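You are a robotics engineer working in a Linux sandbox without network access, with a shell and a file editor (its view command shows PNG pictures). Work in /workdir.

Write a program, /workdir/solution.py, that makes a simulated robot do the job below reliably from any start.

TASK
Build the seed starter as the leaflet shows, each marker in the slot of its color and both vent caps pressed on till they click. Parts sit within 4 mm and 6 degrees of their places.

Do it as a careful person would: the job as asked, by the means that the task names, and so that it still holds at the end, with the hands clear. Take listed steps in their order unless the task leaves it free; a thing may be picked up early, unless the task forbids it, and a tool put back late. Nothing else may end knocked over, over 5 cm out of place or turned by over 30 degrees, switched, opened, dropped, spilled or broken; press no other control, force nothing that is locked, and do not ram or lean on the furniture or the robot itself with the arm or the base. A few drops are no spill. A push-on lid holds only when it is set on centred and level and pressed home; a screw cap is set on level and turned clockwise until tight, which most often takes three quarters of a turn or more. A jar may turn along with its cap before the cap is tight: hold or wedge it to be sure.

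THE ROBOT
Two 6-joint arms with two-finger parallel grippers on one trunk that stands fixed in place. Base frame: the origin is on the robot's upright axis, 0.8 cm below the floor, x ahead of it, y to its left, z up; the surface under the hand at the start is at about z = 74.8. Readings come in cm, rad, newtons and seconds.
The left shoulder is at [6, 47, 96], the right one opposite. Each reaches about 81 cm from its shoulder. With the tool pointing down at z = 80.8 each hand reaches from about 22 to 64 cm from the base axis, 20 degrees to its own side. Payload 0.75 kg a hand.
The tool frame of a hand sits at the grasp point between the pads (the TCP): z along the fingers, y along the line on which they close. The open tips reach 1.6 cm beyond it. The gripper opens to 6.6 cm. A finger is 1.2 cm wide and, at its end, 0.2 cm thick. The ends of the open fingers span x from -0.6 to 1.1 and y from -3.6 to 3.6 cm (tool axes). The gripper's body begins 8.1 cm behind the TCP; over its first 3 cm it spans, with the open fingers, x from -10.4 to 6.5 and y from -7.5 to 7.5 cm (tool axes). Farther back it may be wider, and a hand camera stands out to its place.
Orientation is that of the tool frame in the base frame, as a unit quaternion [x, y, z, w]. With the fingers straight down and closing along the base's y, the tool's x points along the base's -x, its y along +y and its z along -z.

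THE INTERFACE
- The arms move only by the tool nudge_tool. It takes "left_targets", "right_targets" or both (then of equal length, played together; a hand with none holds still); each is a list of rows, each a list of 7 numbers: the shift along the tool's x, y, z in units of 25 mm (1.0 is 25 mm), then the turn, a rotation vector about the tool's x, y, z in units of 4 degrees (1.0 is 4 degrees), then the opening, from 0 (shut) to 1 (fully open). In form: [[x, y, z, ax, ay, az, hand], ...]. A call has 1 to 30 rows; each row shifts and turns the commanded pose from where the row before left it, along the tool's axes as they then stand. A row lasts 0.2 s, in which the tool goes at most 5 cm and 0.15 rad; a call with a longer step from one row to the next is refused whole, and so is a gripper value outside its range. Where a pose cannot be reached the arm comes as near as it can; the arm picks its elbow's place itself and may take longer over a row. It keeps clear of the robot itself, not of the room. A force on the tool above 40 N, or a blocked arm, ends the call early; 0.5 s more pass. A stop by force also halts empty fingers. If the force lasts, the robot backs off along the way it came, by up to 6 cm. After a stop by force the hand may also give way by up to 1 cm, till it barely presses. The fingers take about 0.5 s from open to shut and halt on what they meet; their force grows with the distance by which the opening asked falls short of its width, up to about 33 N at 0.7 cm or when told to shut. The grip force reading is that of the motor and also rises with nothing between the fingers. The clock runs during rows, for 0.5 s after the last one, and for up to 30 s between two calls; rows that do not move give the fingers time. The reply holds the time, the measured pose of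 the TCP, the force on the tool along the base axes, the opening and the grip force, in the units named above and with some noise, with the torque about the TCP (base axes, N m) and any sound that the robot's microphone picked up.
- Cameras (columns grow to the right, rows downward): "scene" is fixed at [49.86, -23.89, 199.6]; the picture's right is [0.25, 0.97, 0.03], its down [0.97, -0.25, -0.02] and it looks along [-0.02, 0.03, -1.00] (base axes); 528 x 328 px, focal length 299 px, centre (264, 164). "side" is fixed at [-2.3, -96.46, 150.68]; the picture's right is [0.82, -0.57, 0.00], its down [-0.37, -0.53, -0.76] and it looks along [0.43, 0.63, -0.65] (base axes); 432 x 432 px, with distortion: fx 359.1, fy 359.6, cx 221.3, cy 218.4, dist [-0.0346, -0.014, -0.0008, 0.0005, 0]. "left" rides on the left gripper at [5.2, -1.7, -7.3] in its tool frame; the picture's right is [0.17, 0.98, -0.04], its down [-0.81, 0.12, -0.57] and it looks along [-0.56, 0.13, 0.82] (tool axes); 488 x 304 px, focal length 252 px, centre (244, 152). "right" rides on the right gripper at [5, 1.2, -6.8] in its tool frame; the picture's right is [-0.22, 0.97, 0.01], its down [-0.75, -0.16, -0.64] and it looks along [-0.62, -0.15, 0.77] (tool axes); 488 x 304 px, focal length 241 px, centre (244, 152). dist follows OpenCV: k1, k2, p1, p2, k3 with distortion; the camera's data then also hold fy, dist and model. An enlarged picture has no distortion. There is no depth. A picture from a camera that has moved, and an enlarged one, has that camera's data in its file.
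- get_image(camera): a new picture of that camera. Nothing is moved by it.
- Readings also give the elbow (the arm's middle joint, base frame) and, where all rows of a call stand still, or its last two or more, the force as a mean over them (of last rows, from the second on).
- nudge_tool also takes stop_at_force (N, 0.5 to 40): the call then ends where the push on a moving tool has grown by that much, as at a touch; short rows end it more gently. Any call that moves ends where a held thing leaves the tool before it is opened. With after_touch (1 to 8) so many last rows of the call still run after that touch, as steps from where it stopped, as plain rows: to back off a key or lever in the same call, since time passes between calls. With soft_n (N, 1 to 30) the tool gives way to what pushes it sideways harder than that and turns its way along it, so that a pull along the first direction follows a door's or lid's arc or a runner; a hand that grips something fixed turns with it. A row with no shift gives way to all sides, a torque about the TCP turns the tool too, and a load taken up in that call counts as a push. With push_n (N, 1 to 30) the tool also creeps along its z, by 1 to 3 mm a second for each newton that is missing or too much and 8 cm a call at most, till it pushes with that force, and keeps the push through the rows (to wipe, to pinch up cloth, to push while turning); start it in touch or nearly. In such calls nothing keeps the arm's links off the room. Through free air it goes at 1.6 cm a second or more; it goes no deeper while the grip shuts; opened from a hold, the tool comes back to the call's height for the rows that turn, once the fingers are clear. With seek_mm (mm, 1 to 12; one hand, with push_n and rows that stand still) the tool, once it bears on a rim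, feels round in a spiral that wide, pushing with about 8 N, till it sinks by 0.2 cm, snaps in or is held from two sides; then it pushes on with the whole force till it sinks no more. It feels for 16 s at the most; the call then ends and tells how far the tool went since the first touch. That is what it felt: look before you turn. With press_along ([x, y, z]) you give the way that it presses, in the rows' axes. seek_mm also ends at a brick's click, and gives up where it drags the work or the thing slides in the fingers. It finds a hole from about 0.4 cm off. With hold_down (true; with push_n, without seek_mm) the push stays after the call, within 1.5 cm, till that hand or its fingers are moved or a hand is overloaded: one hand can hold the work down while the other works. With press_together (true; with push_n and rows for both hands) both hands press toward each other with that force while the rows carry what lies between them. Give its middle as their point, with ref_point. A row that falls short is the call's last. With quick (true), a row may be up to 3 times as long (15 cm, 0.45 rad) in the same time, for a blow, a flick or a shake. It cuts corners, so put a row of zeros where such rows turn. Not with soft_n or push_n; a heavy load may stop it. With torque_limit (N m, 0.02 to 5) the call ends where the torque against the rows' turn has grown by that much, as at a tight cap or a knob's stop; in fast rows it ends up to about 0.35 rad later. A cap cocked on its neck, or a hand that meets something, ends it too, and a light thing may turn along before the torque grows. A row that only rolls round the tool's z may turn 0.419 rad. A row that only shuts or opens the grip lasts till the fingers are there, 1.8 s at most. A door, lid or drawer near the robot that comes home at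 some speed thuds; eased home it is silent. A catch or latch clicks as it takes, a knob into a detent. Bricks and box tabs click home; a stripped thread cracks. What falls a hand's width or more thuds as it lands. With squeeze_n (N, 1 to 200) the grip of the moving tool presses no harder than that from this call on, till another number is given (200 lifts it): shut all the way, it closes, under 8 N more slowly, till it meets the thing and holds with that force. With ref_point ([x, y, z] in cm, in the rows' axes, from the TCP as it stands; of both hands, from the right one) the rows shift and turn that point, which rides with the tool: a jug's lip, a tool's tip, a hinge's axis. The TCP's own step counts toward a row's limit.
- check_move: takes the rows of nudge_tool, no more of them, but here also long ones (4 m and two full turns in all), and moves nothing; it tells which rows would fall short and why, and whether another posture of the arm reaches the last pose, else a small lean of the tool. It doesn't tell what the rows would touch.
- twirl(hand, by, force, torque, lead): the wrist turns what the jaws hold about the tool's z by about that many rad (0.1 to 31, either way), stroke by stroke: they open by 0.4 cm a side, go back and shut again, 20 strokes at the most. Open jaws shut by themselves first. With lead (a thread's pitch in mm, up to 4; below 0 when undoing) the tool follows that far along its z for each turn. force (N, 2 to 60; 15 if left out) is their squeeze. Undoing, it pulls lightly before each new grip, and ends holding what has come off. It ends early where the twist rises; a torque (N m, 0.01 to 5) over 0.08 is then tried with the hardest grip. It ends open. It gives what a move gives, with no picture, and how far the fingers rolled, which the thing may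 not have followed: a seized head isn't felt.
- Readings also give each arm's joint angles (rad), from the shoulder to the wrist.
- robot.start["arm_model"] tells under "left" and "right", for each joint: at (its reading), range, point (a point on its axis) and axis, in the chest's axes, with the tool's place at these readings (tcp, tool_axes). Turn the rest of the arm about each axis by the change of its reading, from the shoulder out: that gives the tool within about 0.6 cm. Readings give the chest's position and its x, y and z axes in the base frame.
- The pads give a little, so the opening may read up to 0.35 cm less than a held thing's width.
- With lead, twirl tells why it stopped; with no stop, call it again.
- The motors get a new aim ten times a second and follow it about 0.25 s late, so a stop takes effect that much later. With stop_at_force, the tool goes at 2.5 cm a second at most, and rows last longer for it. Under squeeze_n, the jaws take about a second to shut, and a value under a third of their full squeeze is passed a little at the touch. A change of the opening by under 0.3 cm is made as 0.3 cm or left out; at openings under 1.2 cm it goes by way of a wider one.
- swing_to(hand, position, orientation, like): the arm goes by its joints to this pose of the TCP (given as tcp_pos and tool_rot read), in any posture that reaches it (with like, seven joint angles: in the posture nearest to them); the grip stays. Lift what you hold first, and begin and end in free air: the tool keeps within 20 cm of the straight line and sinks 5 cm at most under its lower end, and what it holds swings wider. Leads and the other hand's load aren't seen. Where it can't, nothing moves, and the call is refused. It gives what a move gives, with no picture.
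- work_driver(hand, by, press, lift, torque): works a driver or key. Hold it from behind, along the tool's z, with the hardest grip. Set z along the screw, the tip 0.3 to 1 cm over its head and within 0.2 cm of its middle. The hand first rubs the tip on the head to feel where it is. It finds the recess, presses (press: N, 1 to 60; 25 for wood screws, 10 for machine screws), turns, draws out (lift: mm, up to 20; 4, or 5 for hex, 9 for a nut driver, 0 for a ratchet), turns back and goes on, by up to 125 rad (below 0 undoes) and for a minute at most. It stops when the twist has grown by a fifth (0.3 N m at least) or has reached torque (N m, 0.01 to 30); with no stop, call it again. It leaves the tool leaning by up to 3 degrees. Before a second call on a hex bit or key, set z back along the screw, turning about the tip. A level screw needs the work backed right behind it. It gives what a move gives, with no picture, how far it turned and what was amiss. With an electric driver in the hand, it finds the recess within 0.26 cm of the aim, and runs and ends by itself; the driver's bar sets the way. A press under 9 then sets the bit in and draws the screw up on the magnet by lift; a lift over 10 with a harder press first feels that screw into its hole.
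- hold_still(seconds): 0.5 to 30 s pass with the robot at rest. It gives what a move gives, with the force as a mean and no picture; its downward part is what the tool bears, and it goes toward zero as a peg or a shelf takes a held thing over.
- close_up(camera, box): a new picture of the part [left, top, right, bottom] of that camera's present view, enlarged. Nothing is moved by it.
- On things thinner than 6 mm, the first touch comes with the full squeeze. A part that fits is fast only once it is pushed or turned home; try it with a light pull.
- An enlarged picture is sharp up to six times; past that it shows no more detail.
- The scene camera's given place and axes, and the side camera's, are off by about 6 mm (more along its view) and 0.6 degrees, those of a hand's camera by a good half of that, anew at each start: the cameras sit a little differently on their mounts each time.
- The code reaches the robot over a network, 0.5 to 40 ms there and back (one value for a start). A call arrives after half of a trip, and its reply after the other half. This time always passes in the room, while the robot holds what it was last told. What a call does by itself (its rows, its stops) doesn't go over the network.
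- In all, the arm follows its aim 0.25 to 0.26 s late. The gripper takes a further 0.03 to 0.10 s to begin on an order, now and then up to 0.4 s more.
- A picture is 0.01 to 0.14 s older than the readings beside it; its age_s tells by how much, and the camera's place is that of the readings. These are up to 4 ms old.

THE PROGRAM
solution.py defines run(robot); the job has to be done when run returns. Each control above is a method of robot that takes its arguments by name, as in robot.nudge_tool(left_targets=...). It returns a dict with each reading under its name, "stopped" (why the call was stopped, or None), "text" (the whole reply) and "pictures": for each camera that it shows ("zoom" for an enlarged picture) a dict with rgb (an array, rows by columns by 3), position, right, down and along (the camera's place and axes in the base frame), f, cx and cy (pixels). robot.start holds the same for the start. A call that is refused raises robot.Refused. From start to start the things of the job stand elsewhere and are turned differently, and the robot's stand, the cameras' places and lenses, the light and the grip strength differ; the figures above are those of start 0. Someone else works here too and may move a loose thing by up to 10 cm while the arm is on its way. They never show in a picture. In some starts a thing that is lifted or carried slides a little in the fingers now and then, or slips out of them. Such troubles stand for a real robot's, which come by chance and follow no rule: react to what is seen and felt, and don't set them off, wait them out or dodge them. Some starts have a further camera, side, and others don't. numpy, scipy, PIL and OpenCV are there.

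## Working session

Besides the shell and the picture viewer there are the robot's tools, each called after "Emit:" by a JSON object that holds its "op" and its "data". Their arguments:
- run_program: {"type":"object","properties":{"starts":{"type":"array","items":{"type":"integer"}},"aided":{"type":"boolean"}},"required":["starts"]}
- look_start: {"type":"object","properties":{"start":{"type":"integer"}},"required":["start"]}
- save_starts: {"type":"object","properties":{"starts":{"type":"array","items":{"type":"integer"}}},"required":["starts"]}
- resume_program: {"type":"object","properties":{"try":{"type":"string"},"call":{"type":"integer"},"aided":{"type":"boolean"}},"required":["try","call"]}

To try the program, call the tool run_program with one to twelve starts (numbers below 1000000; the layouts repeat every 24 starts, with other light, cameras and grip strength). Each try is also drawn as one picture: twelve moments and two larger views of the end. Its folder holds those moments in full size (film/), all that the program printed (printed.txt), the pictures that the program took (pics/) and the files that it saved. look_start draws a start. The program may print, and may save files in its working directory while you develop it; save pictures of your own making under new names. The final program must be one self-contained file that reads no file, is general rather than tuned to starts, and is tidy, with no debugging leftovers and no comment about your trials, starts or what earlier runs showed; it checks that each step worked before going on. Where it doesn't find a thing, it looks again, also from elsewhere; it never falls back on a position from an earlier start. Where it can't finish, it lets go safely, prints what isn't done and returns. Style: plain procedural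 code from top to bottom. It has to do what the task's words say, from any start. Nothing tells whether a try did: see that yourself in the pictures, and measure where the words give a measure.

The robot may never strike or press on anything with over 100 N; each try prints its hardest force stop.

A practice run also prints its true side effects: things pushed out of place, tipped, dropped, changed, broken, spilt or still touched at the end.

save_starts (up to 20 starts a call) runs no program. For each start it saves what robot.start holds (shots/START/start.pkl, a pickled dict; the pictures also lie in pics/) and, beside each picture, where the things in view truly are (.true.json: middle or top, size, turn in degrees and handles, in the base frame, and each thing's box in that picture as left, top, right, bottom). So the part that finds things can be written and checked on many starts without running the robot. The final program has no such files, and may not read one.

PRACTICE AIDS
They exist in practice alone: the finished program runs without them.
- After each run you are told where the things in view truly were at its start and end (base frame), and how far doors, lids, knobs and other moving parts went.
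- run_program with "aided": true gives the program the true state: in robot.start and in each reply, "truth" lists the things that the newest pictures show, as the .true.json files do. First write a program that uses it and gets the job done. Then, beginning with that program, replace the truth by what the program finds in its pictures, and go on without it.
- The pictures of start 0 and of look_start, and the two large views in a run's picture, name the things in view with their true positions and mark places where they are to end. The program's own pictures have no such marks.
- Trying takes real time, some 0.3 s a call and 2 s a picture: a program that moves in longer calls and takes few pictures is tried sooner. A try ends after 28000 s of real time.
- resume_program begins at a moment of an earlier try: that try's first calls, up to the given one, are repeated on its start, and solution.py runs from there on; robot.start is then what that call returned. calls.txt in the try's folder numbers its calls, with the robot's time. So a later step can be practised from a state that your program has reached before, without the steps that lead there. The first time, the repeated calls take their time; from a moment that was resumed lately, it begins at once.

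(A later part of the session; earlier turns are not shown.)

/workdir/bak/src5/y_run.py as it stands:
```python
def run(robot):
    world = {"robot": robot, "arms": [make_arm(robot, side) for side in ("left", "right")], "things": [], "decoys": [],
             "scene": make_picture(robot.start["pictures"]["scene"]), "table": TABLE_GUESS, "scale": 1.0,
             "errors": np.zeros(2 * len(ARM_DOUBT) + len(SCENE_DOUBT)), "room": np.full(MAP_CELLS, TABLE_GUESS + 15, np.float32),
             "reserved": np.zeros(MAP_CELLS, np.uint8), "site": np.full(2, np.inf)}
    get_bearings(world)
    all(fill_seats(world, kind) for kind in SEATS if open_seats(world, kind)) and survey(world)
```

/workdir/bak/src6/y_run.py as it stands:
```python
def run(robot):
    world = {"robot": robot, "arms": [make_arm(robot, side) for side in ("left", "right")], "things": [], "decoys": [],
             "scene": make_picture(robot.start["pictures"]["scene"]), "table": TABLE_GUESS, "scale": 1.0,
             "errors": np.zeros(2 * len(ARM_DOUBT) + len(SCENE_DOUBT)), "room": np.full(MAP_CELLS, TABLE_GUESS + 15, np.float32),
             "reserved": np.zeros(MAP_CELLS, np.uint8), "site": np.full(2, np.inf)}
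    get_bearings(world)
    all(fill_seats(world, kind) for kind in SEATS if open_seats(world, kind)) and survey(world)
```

View /workdir/pics/a.png

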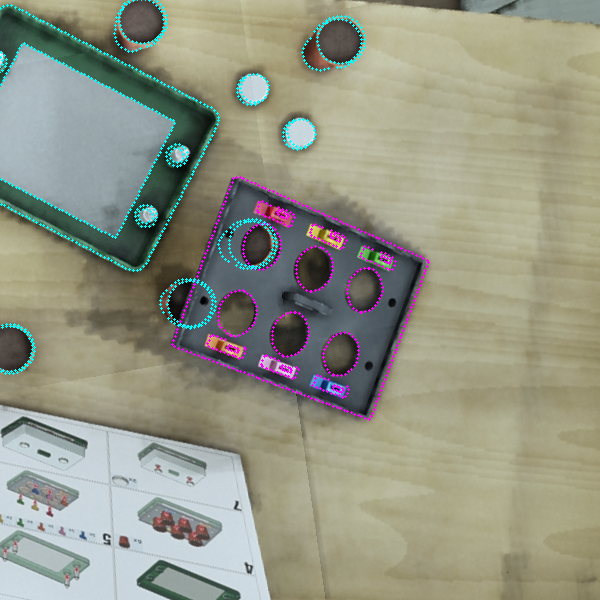

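```bash
cd /workdir && wc -l src/*.py && ./mk && cat src/i_job.py
```

```text
   276 src/a_motion.py
   148 src/b_shapes.py
   194 src/c_vision.py
   180 src/d_survey.py
   374 src/e_plan.py
    53 src/f_travel.py
   194 src/g_look.py
   116 src/h_calib.py
   423 src/i_job.py
    17 src/y_run.py
   100 src/z_log.py
  2075 total
# ---------------------------------------------------------------- taking and setting parts

SQUEEZE = {"pot": 20}
# How far above its seat a part may come to rest and still be in, and the offsets of one try after another.
GAPS = {"leg": 0.4, "deck": 0.35, "pot": 1.4, "marker": 0.7, "dome": 0.25, "cap": 0.5}
SCATTER = 0.1 * np.array([(0, 0), (0, 0), (1, 0), (-1, 0), (0, 0.8), (0, -0.8), (0, 0), (2, 0), (-2, 0), (1, 0.8), (-1, -0.8),
                          (-1, 0.8), (1, -0.8), (3, 0), (-3, 0), (0, 1.6), (0, -1.6)])
STIFFNESS = np.array([43, 280, 227, 10, 80, 10]) * 100.0


def spot(world, arm, thing, radius):
    """Measure a loose thing with the hand's camera. Tells whether it is there."""
    T, kind = thing["pose"], thing["kind"]
    round_one = kind in AMOUNTS and tilt_of(T) < 0.2
    rise, tilt = (radius, radius / 10) if thing.get("fallen") else (0.3 if kind in LARGE else 0.12, 0.06 if kind == "marker" else 0.006)
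    slack = (radius, radius, rise, tilt, tilt, 0.002 if round_one else 0.08)
    shape = showing(world, thing) if kind == "marker" and tilt_of(T) < 0.5 else shape_of(world, thing)
    found = locate(look(world, arm), shiny(shape) if radius < 1 else shape, T, slack, radius, pivot=pose(carry(T, (kind == "pot") * 4 * UP)))
    if found["share"] > 0.45:
        thing["pose"] = found["pose"]
    return found["share"] > 0.45


def holding(arm, give=0.6):
    return arm["width"] > max(arm["gauge"] - give, 0.25 * arm["gauge"])


def clicked(arm):
    return arm["sounds"][-1:] not in ([], ["pop"])


def merit(found):
    return found["count"] * (2 - 1 / max(found["share"], 0.1))


def inspect_load(world, arm, pictures, sunk=False):
    """Measure how the load sits in the fingers; from then on it hides what lies behind it in these pictures."""
    tool, shape = tool_at(arm), shiny((showing if sunk else shape_of)(world, arm["load"]))
    pinch, slack = tool @ pose(PINCH), np.array([0.08, 0.025, 0.06, 0.012, 0.05, 0.012])
    found = locate(pictures, shape, tool @ arm["hold"], slack, pivot=pinch)
    if arm["load"]["kind"] != "marker":
        slid = locate(pictures, shape, tool @ arm["hold"], 5 * slack, 1.2, np.arange(-0.4, 0.41, 0.05), 1, pinch)
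        found = slid if slid["share"] > 0.65 and slid["count"] * slid["share"] > 1.4 * found["count"] * found["share"] else found
    elif not sunk:
        swung = [locate(pictures, shape, pinch @ swivel(turn, 1) @ pose(-PINCH) @ arm["hold"], slack, pivot=pinch) for turn in np.arange(-0.56, 0.6, 0.08)]
        found = max([found] + [other for other in swung if merit(other) > 1.05 * merit(found) + 2], key=merit)
    if found["share"] > 0.4:
        arm["hold"] = inv(tool) @ found["pose"]
    for picture in pictures:
        hide(picture, shape, tool @ arm["hold"])


def relax(arm):
    """Let the motors aim at where the joints are, so that the hand presses on nothing."""
    arm["direction"] = 0
    send(arm, [arm["q"] + lead(arm, arm["q"], 0)] * 2)


def press(arm, force):
    """Aim the motors so far beyond where the joints are that the pinch bears down with this force."""
    nudged = carry_all(forward(arm, arm["q"] + 1e-3 * np.eye(6)), PINCH[None])[:, 0]
    give = -force * (nudged - carry(forward(arm, arm["q"]), PINCH))[:, 2] / 1e-3 / STIFFNESS
    aim = arm["q"] + lead(arm, arm["q"], np.clip(give / 0.004, -1, 1)) + give
    return send(arm, [*np.linspace(arm["aim"], aim, 7)[1:], aim])


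def let_go(world, arm):
    """Open the jaws and back off; the load is noted where it was held."""
    thing, width = arm["load"], jaw_width(arm)
    relax(arm)
    if thing:
        thing["pose"], arm["load"] = tool_at(arm) @ arm["hold"], None
        world["things"].append(thing)
    set_grip(arm, width + 1.2)
    glide(arm, tool_at(arm) @ HOVER)
    return thing


def pick(world, plan):
    arm, thing, grip = plan["arm"], plan["thing"], plan["grip"]
    arm["opening"] = min(plan["width"] + 1.8, FULL_OPENING)
    if not travel(world, arm, thing["pose"] @ grip @ HOVER):
        return False
    for distance, radius in ((1.8, 2.0), (0.0, 0.5)):
        if not spot(world, arm, thing, radius):
            world["vacant"].append(thing["pose"])
            if not built_on(world, thing):
                forget(world, thing)
            return False
        settle(arm, thing["pose"] @ grip @ pose(-distance * UP), 0.2 + distance / 10)
    set_grip(arm, 0.0, SQUEEZE.get(thing["kind"], 200))
    arm["gauge"] = plan["width"]
    if not holding(arm) or arm["width"] > arm["gauge"] + 0.3:
        let_go(world, arm)
        return False
    hold = inv(tool_at(arm)) @ thing["pose"]
    arm.update(load=thing, sounds=[], hold=pose(-carry(hold @ grip, PINCH) * [0, 1, 0]) @ hold)
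    forget(world, thing)
    thing["fallen"] = False
    world["racked"] = [colour for colour in world["racked"] if colour != thing.get("colour")]
    return True


def best_turn(world, arm, T, lift):
    """Among the poses that are like T for the load, the one to which this arm can best bring it as it is held."""
    options = T @ symmetries(arm["load"]["kind"])
    poses = options @ inv(arm["hold"])
    cost = hand_cost(arm, height_maps(world), poses, arm["gauge"] + 0.8, lift).clip(0, 20) + 20 * shortfall(arm, poses)
    return options[(cost + size(turn_of(inv(tool_at(arm)) @ poses)) / 10).argmin()]


def set_down(world, arm, T):
    """Stand the load on the table."""
    T = best_turn(world, arm, T, 3)
    if not (travel(world, arm, raised(T, 1.5) @ inv(arm["hold"])) and holding(arm, np.inf)):
        return False
    inspect_load(world, arm, look(world, arm))
    settle(arm, raised(T, 1) @ inv(arm["hold"]), 0.3)
    shift(arm, -(gap_to(arm, T) + 0.25) * UP)
    let_go(world, arm)["pose"] = T
    return True


def mouth_shape(world, thing):
    makers = {"leg": socket_shape, "pot": hole_shape, "cap": ring_shape}
    shape = slot_shape(thing["colour"]) if thing["kind"] == "marker" else makers[thing["kind"]]()
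    return moved(shape, flat(0, 0, -SEATS[thing["kind"]][2] * world["scale"]), world["scale"])


def spot_host(world, picture, host, seat):
    """Measure with a hand's camera the part that has this seat. Gives its level pose as that arm sees it, or None."""
    T = pose_of(host)
    hide_built(world, picture, host)
    found = locate([picture], with_pots(world, host), T, (1, 1, 0.2, 0.008, 0.008, 0.03), 1.5, pivot=T @ pose(seat[:3, 3]))
    return flat(*carry(found["pose"], seat[:3, 3]), yaw_of(found["pose"])) @ pose(-seat[:3, 3]) if found["share"] > 0.4 else None


def seat_from_hand(world, arm, host, seat, sunk=False):
    """Measure a small load and its seat with the hand's camera. Gives the seat's pose as this arm sees it, or None."""
    thing = arm["load"]
    wide, near = look(world, arm, carry(pose_of(host) @ seat, (SEATS[thing["kind"]][3] + 0.8) * UP))
    unscreened = dict(near, screens=[])
    inspect_load(world, arm, [wide, near], sunk)
    T = spot_host(world, wide, host, seat)
    if T is None:
        return None
    put(host, raised(T, (pose_of(host) - T)[2, 3]))
    hide_built(world, near, host)
    mouth = mouth_shape(world, thing)
    found = locate([near], mouth, T @ seat, (0.1, 0.1, 0.04, 0.001, 0.001, 0.003))
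    target = found["pose"] if found["share"] > 0.5 else T @ seat
    gaping = sunk and thing["kind"] == "marker" and locate([unscreened], mouth[-1:], target, [0.001] * 6)["share"] > 0.6
    return None if gaping else target


def scout(world, plan):
    """A large part will hide its seat from the hand that holds it, so that hand has a look at the seat beforehand."""
    arm, host = plan["arm"], host_for(world, plan["thing"]["kind"])
    views = raised(plan["place"] @ symmetries(plan["thing"]["kind"]) @ plan["grip"], 2) @ HOVER
    view = views[strain(arm, views).argmin()]
    view = next((T for T in (view @ pose((4, 0, -5)), view @ pose((2, 0, -2))) if np.isfinite(strain(arm, T))), view)
    T = spot_host(world, look(world, arm)[0], host, np.eye(4)) if travel(world, arm, view) else None
    arm["offset"] = np.eye(4) if T is None else T @ inv(pose_of(host))


def seat_from_above(world, arm, host, seat):
    """Measure a large load, and make sure from above that its seat has stayed. Gives the seat's pose as this arm sees it, or None."""
    inspect_load(world, arm, look(world, arm))
    held, before = tool_at(arm) @ arm["hold"], pose_of(host)
    picture = look_down(world, arm, before[:3, 3])
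    hide(picture, [dict(part, corners=part["corners"] * 1.04) for part in shape_of(world, arm["load"])], held)
    if not recheck(world, picture, host):
        return None
    if apart(before, pose_of(host)) < 0.4:
        put(host, before)
    return arm["offset"] @ pose_of(host) @ seat


def gap_to(arm, target):
    return (tool_at(arm) @ arm["hold"] - target)[2, 3]


def feel_in(arm, force):
    """Push down and feel around until the load sinks into its seat."""
    send(arm, [arm["aim"]] * 3, push_n=force, seek_mm=3, press_along=(-tool_at(arm)[2, :3]).tolist())


def miss_of(arm, target):
    return twist(inv(target) @ tool_at(arm) @ arm["hold"])


def home_in(world, arm, foot, mouth, tolerance):
    """Bring the foot, a pose in the tool's frame, a little way through the mouth.

    The hand comes down again and again along one slanting way, on which no joint turns back, till it stops right over the mouth.
    """
    goal = mouth @ inv(foot)
    reach = carry(goal, -arm["links"][2] * UP) - arm["shoulder"]
    outward = unit(reach * [1, 1, 0])
    sinking = outward * max(0, reach[2]) / size(reach[:2]) - UP
    way, drift = sinking + (outward + np.cross(UP, outward)) / 3, sinking + 0.12 * outward
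    if not step_over(world, arm, pose(-1.3 * sinking) @ goal):
        return False
    for attempt, height in enumerate([0.8] + [0.35] * 11):
        start, *path = (angles_for(arm, pose(-height * drift - back * way) @ goal) for back in (0, 0.5, 1, 1, 0.67, 0.33, 0))
        if not follow(arm, path, start=start):
            return False
        left = (tool_at(arm) @ foot - mouth)[:3, 3]
        if size(left + left[2] * drift) < tolerance + 0.005 * attempt and 0.1 < left[2] < 0.6:
            done = shift(arm, (left[2] + 0.55) * sinking)
            _say('   pecks', attempt + 1, 'bite', twist(inv(mouth) @ tool_at(arm) @ foot)[:3], arm["force"].round())
            return done
        if attempt > 1 and size(left) > 1.2:
            break
    _say('   NOT HOMED', attempt, left)
    return False


def lower_into(world, arm, target):
    """Set the load into its seat; if it lands on the rim, feel for the way in. Tells whether it is down."""
    kind = arm["load"]["kind"]
    depth = SEATS[kind][3] * world["scale"]
    if not (step_over(world, arm, raised(target, APPROACH[kind]) @ inv(arm["hold"]))
            and home_in(world, arm, arm["hold"], raised(target, depth), 0.15 if kind == "pot" else 0.055)):
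        return False
    if gap_to(arm, target) < depth - 0.25:
        glide(arm, raised(target, DROP.get(kind, 0) - 0.4) @ inv(arm["hold"]), stride=0.7, touching=True)
        _say('   down', miss_of(arm, target)[:3], arm["force"].round())
    for attempt in range(0 if kind == "marker" else 3):
        level = gap_to(arm, target)
        if holding(arm) and not clicked(arm) and (level > GAPS[kind] or (kind, attempt) == ("dome", 0)):
            feel_in(arm, 10)
            _say('   felt', miss_of(arm, target), arm["force"].round())
            if gap_to(arm, target) > level - 0.15:
                break
    return clicked(arm) or gap_to(arm, target) < GAPS[kind]


def lookout(world, arm, host, seat):
    """A tool pose near the seat at which the load leaves the seat, or the part that has it, in view."""
    thing, target = arm["load"], pose_of(host) @ seat
    goal = raised(target, APPROACH[thing["kind"]]) @ inv(arm["hold"])
    x, y = np.mgrid[-7:7.1, -7:7.1:0.5].reshape(2, -1)
    offsets = carry(swivel(yaw_of(target)), np.c_[x, y, 0 * x])
    options = flat(*offsets.T) @ goal
    cost = strain(arm, options).clip(0, 4) / 4 + shortfall(arm, options) + 0.5 * failed_near(arm, options, 1.5)
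    if thing["kind"] in LARGE:
        cost += size(offsets - 7 * unit((arm["shoulder"] - goal[:3, 3]) * [1, 1, 0])) / 10 - size(offsets).clip(0, 7) / 5
    else:
        view = dict(arm["view"], screens=[])
        hide(view, finger_shape(arm["gauge"], 7.5) + moved(shape_of(world, thing), arm["hold"]), np.eye(4))
        pixels = project(view, carry_all(inv(options) @ target, np.vstack([part["corners"][::3] for part in mouth_shape(world, thing)])))
        shown = np.all([within(view, pixels, 15)] + [outside(screen, pixels) > 6 for screen in view["screens"]], axis=0)
        cost += 0.08 * size(offsets) - shown.mean(1) - 0.05 * (thing["kind"] == "marker") * np.sign(seat[1, 3]) * offsets @ pose_of(host)[:3, 1]
    goal = options[cost.argmin()]
    return raised(goal, max(0, 0.8 - headroom(height_maps(world)[1], goal, hand_points(world, arm))))


def line_up(world, arm, host, seat):
    """Hold the load near its seat and measure both. Gives the seat's pose as this arm sees it, or None."""
    target, measure = None, seat_from_above if arm["load"]["kind"] in LARGE else seat_from_hand
    for _ in range(3):
        before = pose_of(host) @ seat @ inv(arm["hold"])
        if not (holding(arm) and step_over(world, arm, lookout(world, arm, host, seat))):
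            return None
        target = measure(world, arm, host, seat)
        if target is None:
            arm["failures"].append(tool_at(arm))
            recheck(world, look_down(world, arm, pose_of(host)[:3, 3]), host, 12)
        elif apart(before, target @ inv(arm["hold"])) < 1:
            break
    return target


def is_seated(world, arm, host, seat, target):
    """Before letting go, make sure by sight that the load is down in its seat."""
    kind = arm["load"]["kind"]
    if kind in AMOUNTS:
        return True
    if kind in LARGE:
        inspect_load(world, arm, look(world, arm))
    else:
        target = seat_from_hand(world, arm, host, seat, sunk=True)
    _say('   seated', target is not None and miss_of(arm, target))
    return target is not None and gap_to(arm, target) < GAPS[kind] + 0.1 and size(miss_of(arm, target)[:2]) < (0.9 if kind in LARGE else 0.5)


def confirm(world, arm, thing, host, seat):
    """Measure a part that the hand has let go, if need be from more sides. Tells whether it is in this seat."""
    start, kind = tool_at(arm), thing["kind"]
    shape = shiny(showing(world, thing))
    for aside in (5, -5, -2.5, 2.5) if kind == "marker" else (0, 3.5, -3.5):
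        view = raised(start, abs(aside) / 3) @ pose((0, aside, 0))
        if aside and not (np.isfinite(strain(arm, view)) and glide(arm, view)):
            continue
        picture = look(world, arm)[0]
        slack = (0.3, 0.3, 0.3, 0.04, 0.04, 0.04)
        found = max((locate([picture], shape, thing["pose"] @ swivel(turn, 0), slack, radius)
                     for turn, radius in [(0, 0), (0, 0.7)] + [(-0.08, 0), (0.08, 0)] * (kind == "marker")), key=merit)
        hide(picture, shape, found["pose"])
        T = arm["offset"] @ pose_of(host) if kind in LARGE else spot_host(world, picture, host, seat)
        if found["share"] > 0.45 and T is not None:
            miss = inv(T @ seat) @ found["pose"]
            _say('   confirm', found["share"], miss[:3, 3], tilt_of(miss))
            if size(miss[:2, 3]) < (1.0 if kind in LARGE else 0.5) and miss[2, 3] < 0.6 and tilt_of(miss) < 0.2:
                thing["pose"] = found["pose"]
                return True
    return False


def press_home(world, arm, cap, host, seat):
    """Press a cap with the shut fingertips. Tells whether it has clicked and has not popped off again."""
    opening, lookout_pose = arm["opening"], tool_at(arm)
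    for _ in range(3):
        tip = np.array([0.3 - np.clip(5 * lookout_pose[2, 0], -0.5, 0.5), 0, 1.6])
        top = pose(carry(cap["pose"], 1.37 * world["scale"] * UP))
        set_grip(arm, 0.0)
        if home_in(world, arm, pose(tip, -turn_of(lookout_pose)), top, 0.1):
            for force in (8, 13, 18, 23, 28, 32):
                if (force > 8 and clicked(arm)) or not press(arm, force) or carry(tool_at(arm), tip)[2] < top[2, 3] - 1.1:
                    break
                _say('   pressed', carry(tool_at(arm), tip) - top[:3, 3], arm["force"].round())
        relax(arm)
        glide(arm, raised(tool_at(arm), 1.5))
        arm["opening"] = opening
        glide(arm, lookout_pose)
        if not confirm(world, arm, cap, host, seat) or clicked(arm):
            break
    return clicked(arm)


def note_fall(world, thing):
    thing["fallen"] = True
    world["dropped"].add(thing["kind"])


def place(world, arm, number):
    """Build the load into the seat with this number. Tells whether that worked."""
    thing, kind = arm["load"], arm["load"]["kind"]
    host, misses = host_for(world, kind), 0
    for x, y in SCATTER[:None if kind == "marker" else 6]:
        frame = raised(pose_of(host), DROP.get(kind, 0))
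        seat = inv(frame) @ best_turn(world, arm, frame @ seat_poses(world, kind)[number], APPROACH[kind])
        target = line_up(world, arm, host, seat)
        if target is None:
            misses += 1
            if misses > 2 or not holding(arm):
                return False
            continue
        if (lower_into(world, arm, target @ flat(x, y, 0)) and is_seated(world, arm, host, seat, target)) or not holding(arm):
            let_go(world, arm)
            done = (confirm(world, arm, thing, host, seat) or clicked(arm)) and (kind != "cap" or press_home(world, arm, thing, host, seat))
            if not done:
                note_fall(world, thing)
            elif suits(thing, number):
                thing.update(host=host, seat=seat, number=number)
            return done
        arm["failures"].append(target @ inv(arm["hold"]))
        relax(arm)
        glide(arm, raised(tool_at(arm), max(0, APPROACH[kind] - gap_to(arm, target))), stride=0.9)
    return False


def put_back(world, arm):
    """Stand whatever the hand still holds on the nearest free spot."""
    if arm["load"] and holding(arm, np.inf):
        maps = height_maps(world)
        spots = free_spots(world, arm["load"], maps)
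        poses = spots[:, None] @ symmetries(arm["load"]["kind"]) @ inv(arm["hold"])
        cost = hand_cost(arm, maps, poses, arm["gauge"] + 1.8, 3).min(1).clip(0, 20) + size((spots - tool_at(arm))[:, :2, 3]) / 30
        if len(spots) and set_down(world, arm, spots[cost.argmin()]):
            return
        if holding(arm, np.inf):
            send(arm, [angles_for(arm, raised(tool_at(arm), world["table"] + 2 - tool_at(arm)[2, 3]))], stop_at_force=12)
    if arm["load"]:
        note_fall(world, let_go(world, arm))


def slide(world, arm, way):
    """Draw the load over the table."""
    done = follow(arm, paced(arm, np.array([tool_at(arm), *(raised(way[1:], 0.25) @ inv(arm["hold"]))]), 0.9), touching=True)
    _say('   slid', twist(inv(way[-1]) @ tool_at(arm) @ arm["hold"]), arm["force"].round())
    glide(arm, raised(tool_at(arm), -0.3), touching=True)
    thing = let_go(world, arm)
    thing["pose"] = flat(*thing["pose"][:2, 3], world["table"], yaw_of(thing["pose"]))
    survey(world)
    return done


def carry_out(world, plan):
    arm = plan["arm"]
    if plan["thing"]["kind"] in LARGE and "number" in plan:
        scout(world, plan)
    if not pick(world, plan):
        arm["failures"].append(plan["thing"]["pose"] @ plan["grip"])
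        return False
    if "way" in plan:
        return slide(world, arm, plan["way"])
    done = glide(arm, raised(tool_at(arm), 2.6), stride=0.9)
    if done:
        inspect_load(world, arm, look(world, arm))
        done = place(world, arm, plan["number"]) if "number" in plan else set_down(world, arm, plan["place"])
    if not done:
        put_back(world, arm)
    return done


def fill_seats(world, kind):
    """Build in all parts of a kind. After each mishap, look everything over anew."""
    for _ in range(8):
        survey(world)
        sited = kind not in ("leg", "deck")
        for _ in range(24 if all_of(world, SEATS[kind][0]) else 0):
            plan = None if sited else plan_site(world)
            sited = not plan
            plan = plan or plan_next(world, kind)
            if not (plan and carry_out(world, plan)):
                break
            if not open_seats(world, kind):
                return True
    return False
```

```bash
cd /workdir && cat src/y_run.py src/z_log.py; cat s; cat t; cat mk
```

```text
def run(robot):
    world = {"robot": robot, "arms": [make_arm(robot, side) for side in ("left", "right")],
             "scene": make_picture(robot.start["pictures"]["scene"]), "errors": np.zeros(2 * len(ARM_DOUBT) + len(SCENE_DOUBT)),
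             "table": TABLE_GUESS, "room": np.full(MAP_CELLS, TABLE_GUESS + 15, np.float32), "corners": np.zeros((0, 3)),
             "scale": 1.0, "things": [], "racked": list(COLOURS), "vacant": [], "dropped": set()}
    try:
        if get_bearings(world):
            for kind in SEATS:
                if open_seats(world, kind) and not fill_seats(world, kind):
                    break
    except robot.Refused as refusal:
        print("A call was refused:", refusal)
    for arm in world["arms"]:
        put_back(world, arm)
        park(world, arm)
    missing = [f"{len(open_seats(world, kind))} x {kind}" for kind in SEATS if open_seats(world, kind)]
    print("Not built in: " + ", ".join(missing) if missing else "The seed starter is built.")


import pickle as _pickle, time as _time, traceback as _tb, sys as _sys
np.set_printoptions(precision=2, suppress=True, linewidth=200)
_G = {}
class _Logged:
    def __init__(s, robot):
        s.r = robot; s.start = dict(robot.start, **_G.get('start', {})); s.Refused = robot.Refused; s.log = []; s.notes = []; s.fits = []; s.lines = []; s.worlds = []
    def __getattr__(s, name):
        def f(**kw):
            t = _time.time()
            try: r = getattr(s.r, name)(**kw)
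            except s.Refused as e:
                s.log.append(dict(name=name, kw=kw, refused=str(e))); _say('REFUSED', e); raise
            rec = {k: v for k, v in r.items() if k != 'pictures'}
            rec['pictures'] = {c: {a: b for a, b in p.items() if a != 'rgb'} for c, p in r.get('pictures', {}).items()}
            s.log.append(dict(name=name, kw=kw, r=rec, dt=_time.time() - t))
            for p in r.get('pictures', {}).values(): p['id'] = len(s.log)
            if name == 'nudge_tool':
                odd = [l for l in r['text'].split('\n') if not l.startswith(('clock', 'left_', 'right_', 'chest', 'left joints', 'right joints', 'stops so'))]
                if odd: _say('  TEXT', ' | '.join(odd).replace('tool went since the first touch', '').replace('stopped in row ', 'stop ').replace(' and bears again, or is held from two sides', '')[:200])
            return r
        return f
def _say(*a):
    L = _G['L']; L.lines.append('%d %s' % (len(L.log), ' '.join(('%.2f' % x) if isinstance(x, (float, np.floating)) else ' '.join(str(x).split()).replace('[ ', '[').replace(' ]', ']') if isinstance(x, np.ndarray) else str(x) for x in a)))
def _wrap(name):
    def deco(g):
        if name in globals():
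            f = globals()[name]
            globals()[name] = lambda *a, **k: g(f, *a, **k)
    return deco
@_wrap('make_picture')
def _(f, data): return dict(f(data), id=data.get('id'))
@_wrap('locate')
def _(f, pictures, shape, T, *a, **k):
    r = f(pictures, shape, T, *a, **k)
    if pictures[0].get('id'):
        who = _sys._getframe(2).f_code.co_name; L = _G['L']
        L.fits.append(dict(who=who, at=len(L.log), pics=[dict(id=p['id'], place=p['place'], screens=list(p['screens'])) for p in pictures], shape=shape, T=T, a=a, k=k, r=r))
        d = twist(inv(T) @ r['pose'])
        if who not in ('inspect_load', '<genexpr>'): _say('    fit#%d' % (len(L.fits) - 1), who, r['share'], r['count'], d[:3], np.degrees(d[3:]).round(1))
    return r
@_wrap('inspect_load')
def _(f, world, arm, *a):
    h = arm['hold']; n = len(_G['L'].fits); r = f(world, arm, *a); d = twist(inv(h) @ arm['hold']); F = _G['L'].fits
    k = min(range(n, len(F)), key=lambda k: abs(F[k]['r']['pose'] - tool_at(arm) @ arm['hold']).sum())
    _say('    fit#%d' % k, 'load' if k == n else 'SLID', F[k]['r']['share'], F[k]['r']['count'], d[:3], np.degrees(d[3:]).round(1)); return r
def _snap(world):
    w = {k: v for k, v in world.items() if k not in ('robot', 'scene', 'room', 'top')}
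    w['arms'] = [{k: v for k, v in a.items() if k not in ('robot', 'view')} for a in world['arms']]; w['eye'] = world['scene']['place']
    _G['L'].worlds.append((len(_G['L'].log), _pickle.dumps(w)))
def _name(t): return t.get('colour', t['kind'])
@_wrap('survey')
def _(f, world, *a):
    old = {id(t): (t, pose_of(t)[:3, 3].copy()) for t in world['things']}
    f(world, *a); _snap(world)
    new = [_name(t) + '(%.0f,%.0f%s)' % (*pose_of(t)[:2, 3], ' lying' * int(tilt_of(pose_of(t)) > .5)) for t in world['things'] if not any(_name(o) == _name(t) and size(p - pose_of(t)[:3, 3]) < .7 for o, p in old.values())]
    _say('SURVEY', len(world['things']), *(new if old else []), *['%s z%.1f t%.2f' % (_name(t), t['pose'][2, 3] - world['table'], tilt_of(t['pose'])) for t in world['things'] if t.get('fallen')])
@_wrap('least_squares')
def _(f, *a, **k):
    r = f(*a, **k); _G['ls'] = r; return r
@_wrap('get_bearings')
def _(f, world):
    _G['world'] = world
    r = f(world); n = len(world['errors'])
    _say('CAL table', world['table'], 'scale %.4f' % world['scale'], 'prior', size(world['errors']), 'tool', world['errors'][13:16], world['errors'][32:35], 'res', size(_G['ls'].fun[n:].reshape(-1, 6)).round().astype(int))
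    return r
@_wrap('pick')
def _(f, world, plan):
    t = plan['thing']; _snap(world)
    _say('PICK', _name(t), plan['arm']['side'], pose_of(t)[:2, 3].round(), 'lean', np.pi - tilt_of(plan['grip']), 'w', plan['width'], 'to', plan.get('number'))
    r = f(world, plan); _say(' picked' if r else ' PICK FAILED', 'width', plan['arm']['width']); return r
_DROPS = {}
@_wrap('send')
def _(f, arm, aims, **k):
    t = arm['load']
    if t and _DROPS.get(t['kind']) and len(aims) > 11 and _sys._getframe(3).f_code.co_name == 'cross_over' and not t.get('was') and arm['width'] > .4:
        t['was'] = 1
        if _DROPS[t['kind']].pop(0):
            n = int(np.random.default_rng().integers(5, len(aims) - 4)); f(arm, aims[:n]); _say('DROP', t['kind'], (tool_at(arm) @ arm['hold'])[:3, 3].round())
            arm['opening'] = min(6.6, arm['gauge'] + 1); f(arm, aims[n:n + 3]); arm['opening'] = 0; f(arm, [arm['aim']] * 4); return False
    r = f(arm, aims, **k); _G['L'].log[-1].update(aim=aims[-1], q=arm['q']); return r
for _n in ('place', 'set_down', 'slide', 'press_home'):
    @_wrap(_n)
    def _(f, *a, _n=_n):
        r = f(*a); _say(' ' + _n, 'ok' if r else 'FAILED'); return r
_run = run
def run(robot):
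    L = _G['L'] = _Logged(robot); t0 = _time.time()
    try:
        _run(L)
        w = _G['world']; look_down(w, w['arms'][0], pose_of(all_of(w, 'reservoir')[0])[:3, 3] + 8 * UP)
    except Exception:
        _say(_tb.format_exc()[-900:]); print(_tb.format_exc()[-500:])
    finally:
        _say('END real %.0f cpu %.0f' % (_time.time() - t0, _time.process_time()))
        if 'world' in _G: _snap(_G['world'])
        st = dict(L.start); st['pictures'] = {c: dict(p) for c, p in st['pictures'].items()}
        _pickle.dump(dict(log=L.log, notes=L.notes, fits=L.fits, worlds=L.worlds, start=st), open('log.pkl', 'wb'))
        open('trace.txt', 'w').write('\n'.join(L.lines) + '\n')
#!/usr/bin/env python3
"""s RUN : one paragraph per start"""
import sys,glob,re
for d in sorted(glob.glob('/workdir/runs/%s*'%sys.argv[1].replace('_','_start')) if '_' not in sys.argv[1] else ['/workdir/runs/'+sys.argv[1].replace('_','_start')],key=lambda d:int(d.split('start')[1])):
    if not __import__('os').path.exists(d+'/trace.txt'):continue
    o=[d.split('start')[1]+':']
    for l in open(d+'/trace.txt'):
        w=l.split()
        if len(w)<2:continue
        if w[1]=='PICK' and w[2]!='FAILED':o.append(' '+w[2][:3]+w[3][0].upper()+('>' if w[-1]=='None' else ''));at=w[0]
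        elif w[1]=='pecks':o.append('.')
        elif w[1]=='felt':o.append('f')
        elif w[1]=='pressed':o.append('p')
        elif w[1]=='SURVEY':o.append(' |'+('' if w[2]=='22' else w[2]))
        elif w[1]=='DROP':o.append('[DROP@%s]'%w[0])
        elif w[1]=='NOT':o.append('[nohome@%s]'%w[0])
        elif w[1]=='seated' and w[2]=='False':o.append('[unseated@%s]'%w[0])
        elif 'FAILED' in l:o.append('[%s!@%s]'%(w[1],w[0]))
        elif 'SLID' in l:o.append('s')
        elif w[1]=='TEXT':
            if 'heard' in l:o.append('(%s)'%re.findall(r'heard: ([^|\n]*)',l)[0].strip())
            if 'left the tool' in l:o.append('[SLIP@%s]'%w[0])
            elif 'limit' in l:o.append('[%sN@%s]'%(re.findall(r'at (\d+) N',l)[0],w[0]))
            elif 'reach' in l:o.append('[reach@%s]'%w[0])
            elif not re.search('heard|sank|the (left|right) :',l):o.append('[%s@%s]'%(' '.join(w[2:12]),w[0]))
        elif w[1]=='END':o.append(' '+w[3]+'s')
        elif 'Error' in l or 'REFUSED' in l:o.append(l[:150])
    print(''.join(o),open(d+'/printed.txt').read()[:100].strip())
#!/bin/bash
# t RUN_START from-pattern [lines] [exclude]
sed -n "/${2:-CAL}/,\$p" /workdir/runs/${1/_/_start}/trace.txt | grep -v "${4:-sight}" | cut -c1-${W:-150} | head -n ${3:-60} | sed -E 's/(-?)0\.([0-9])/\1.\2/g; s/-?0\. /0 /g; s/-?0\.\]/0]/g; s/ +/ /g; s/inspect_load/load/; s/seat_from_//; s/; the commanded pose is now the measured one/ SYNC/; s/\.\]/]/g; s/([0-9])\. /\1 /g'
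#!/bin/bash
# mk [RUN_START CALL]: with arguments, the program resumes from the world noted at that call
cd /workdir; cat src/[a-y]_*.py src/z_log.py > solution.py
if [ -n "$1" ]; then python3 - "$@" >> solution.py <<'P'
import sys,pickle,zlib,base64
L=pickle.load(open('/workdir/runs/%s/log.pkl'%sys.argv[1].replace('_','_start'),'rb'))
w=[w for n,w in L['worlds'] if n==int(sys.argv[2])][-1]
sc=dict(L['start']['pictures']['scene']);sc['rgb']=sc['rgb']*0
print('_RES=%r'%base64.b64encode(zlib.compress(pickle.dumps((w,sc,L['start']['arm_model'])))))
print('''_w,_sc,_am=_pickle.loads(__import__('zlib').decompress(__import__('base64').b64decode(_RES)))
_G['start']=dict(pictures=dict(scene=_sc),arm_model=_am)
def get_bearings(world):
    w=_pickle.loads(_w);world['scene']['place']=w.pop('eye');_G['world']=world
    for a,b in zip(world['arms'],w.pop('arms')):a.update(b);take_readings(a,a['robot'].start);a['view']=dict(make_picture(a['robot'].get_image(camera=a['side'])['pictures'][a['side']]),place=a['mount'])
    world.update(w);map_room(world,None);world['top']=widened(paint(np.zeros(MAP_CELLS,np.uint8),world['corners'],1),.6);return True''')
P
fi
python3 -m pyflakes solution.py 2>/dev/null | grep -v "redefinition\|_" | head; python3 -c "import ast;ast.parse(open('/workdir/solution.py').read())"
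```

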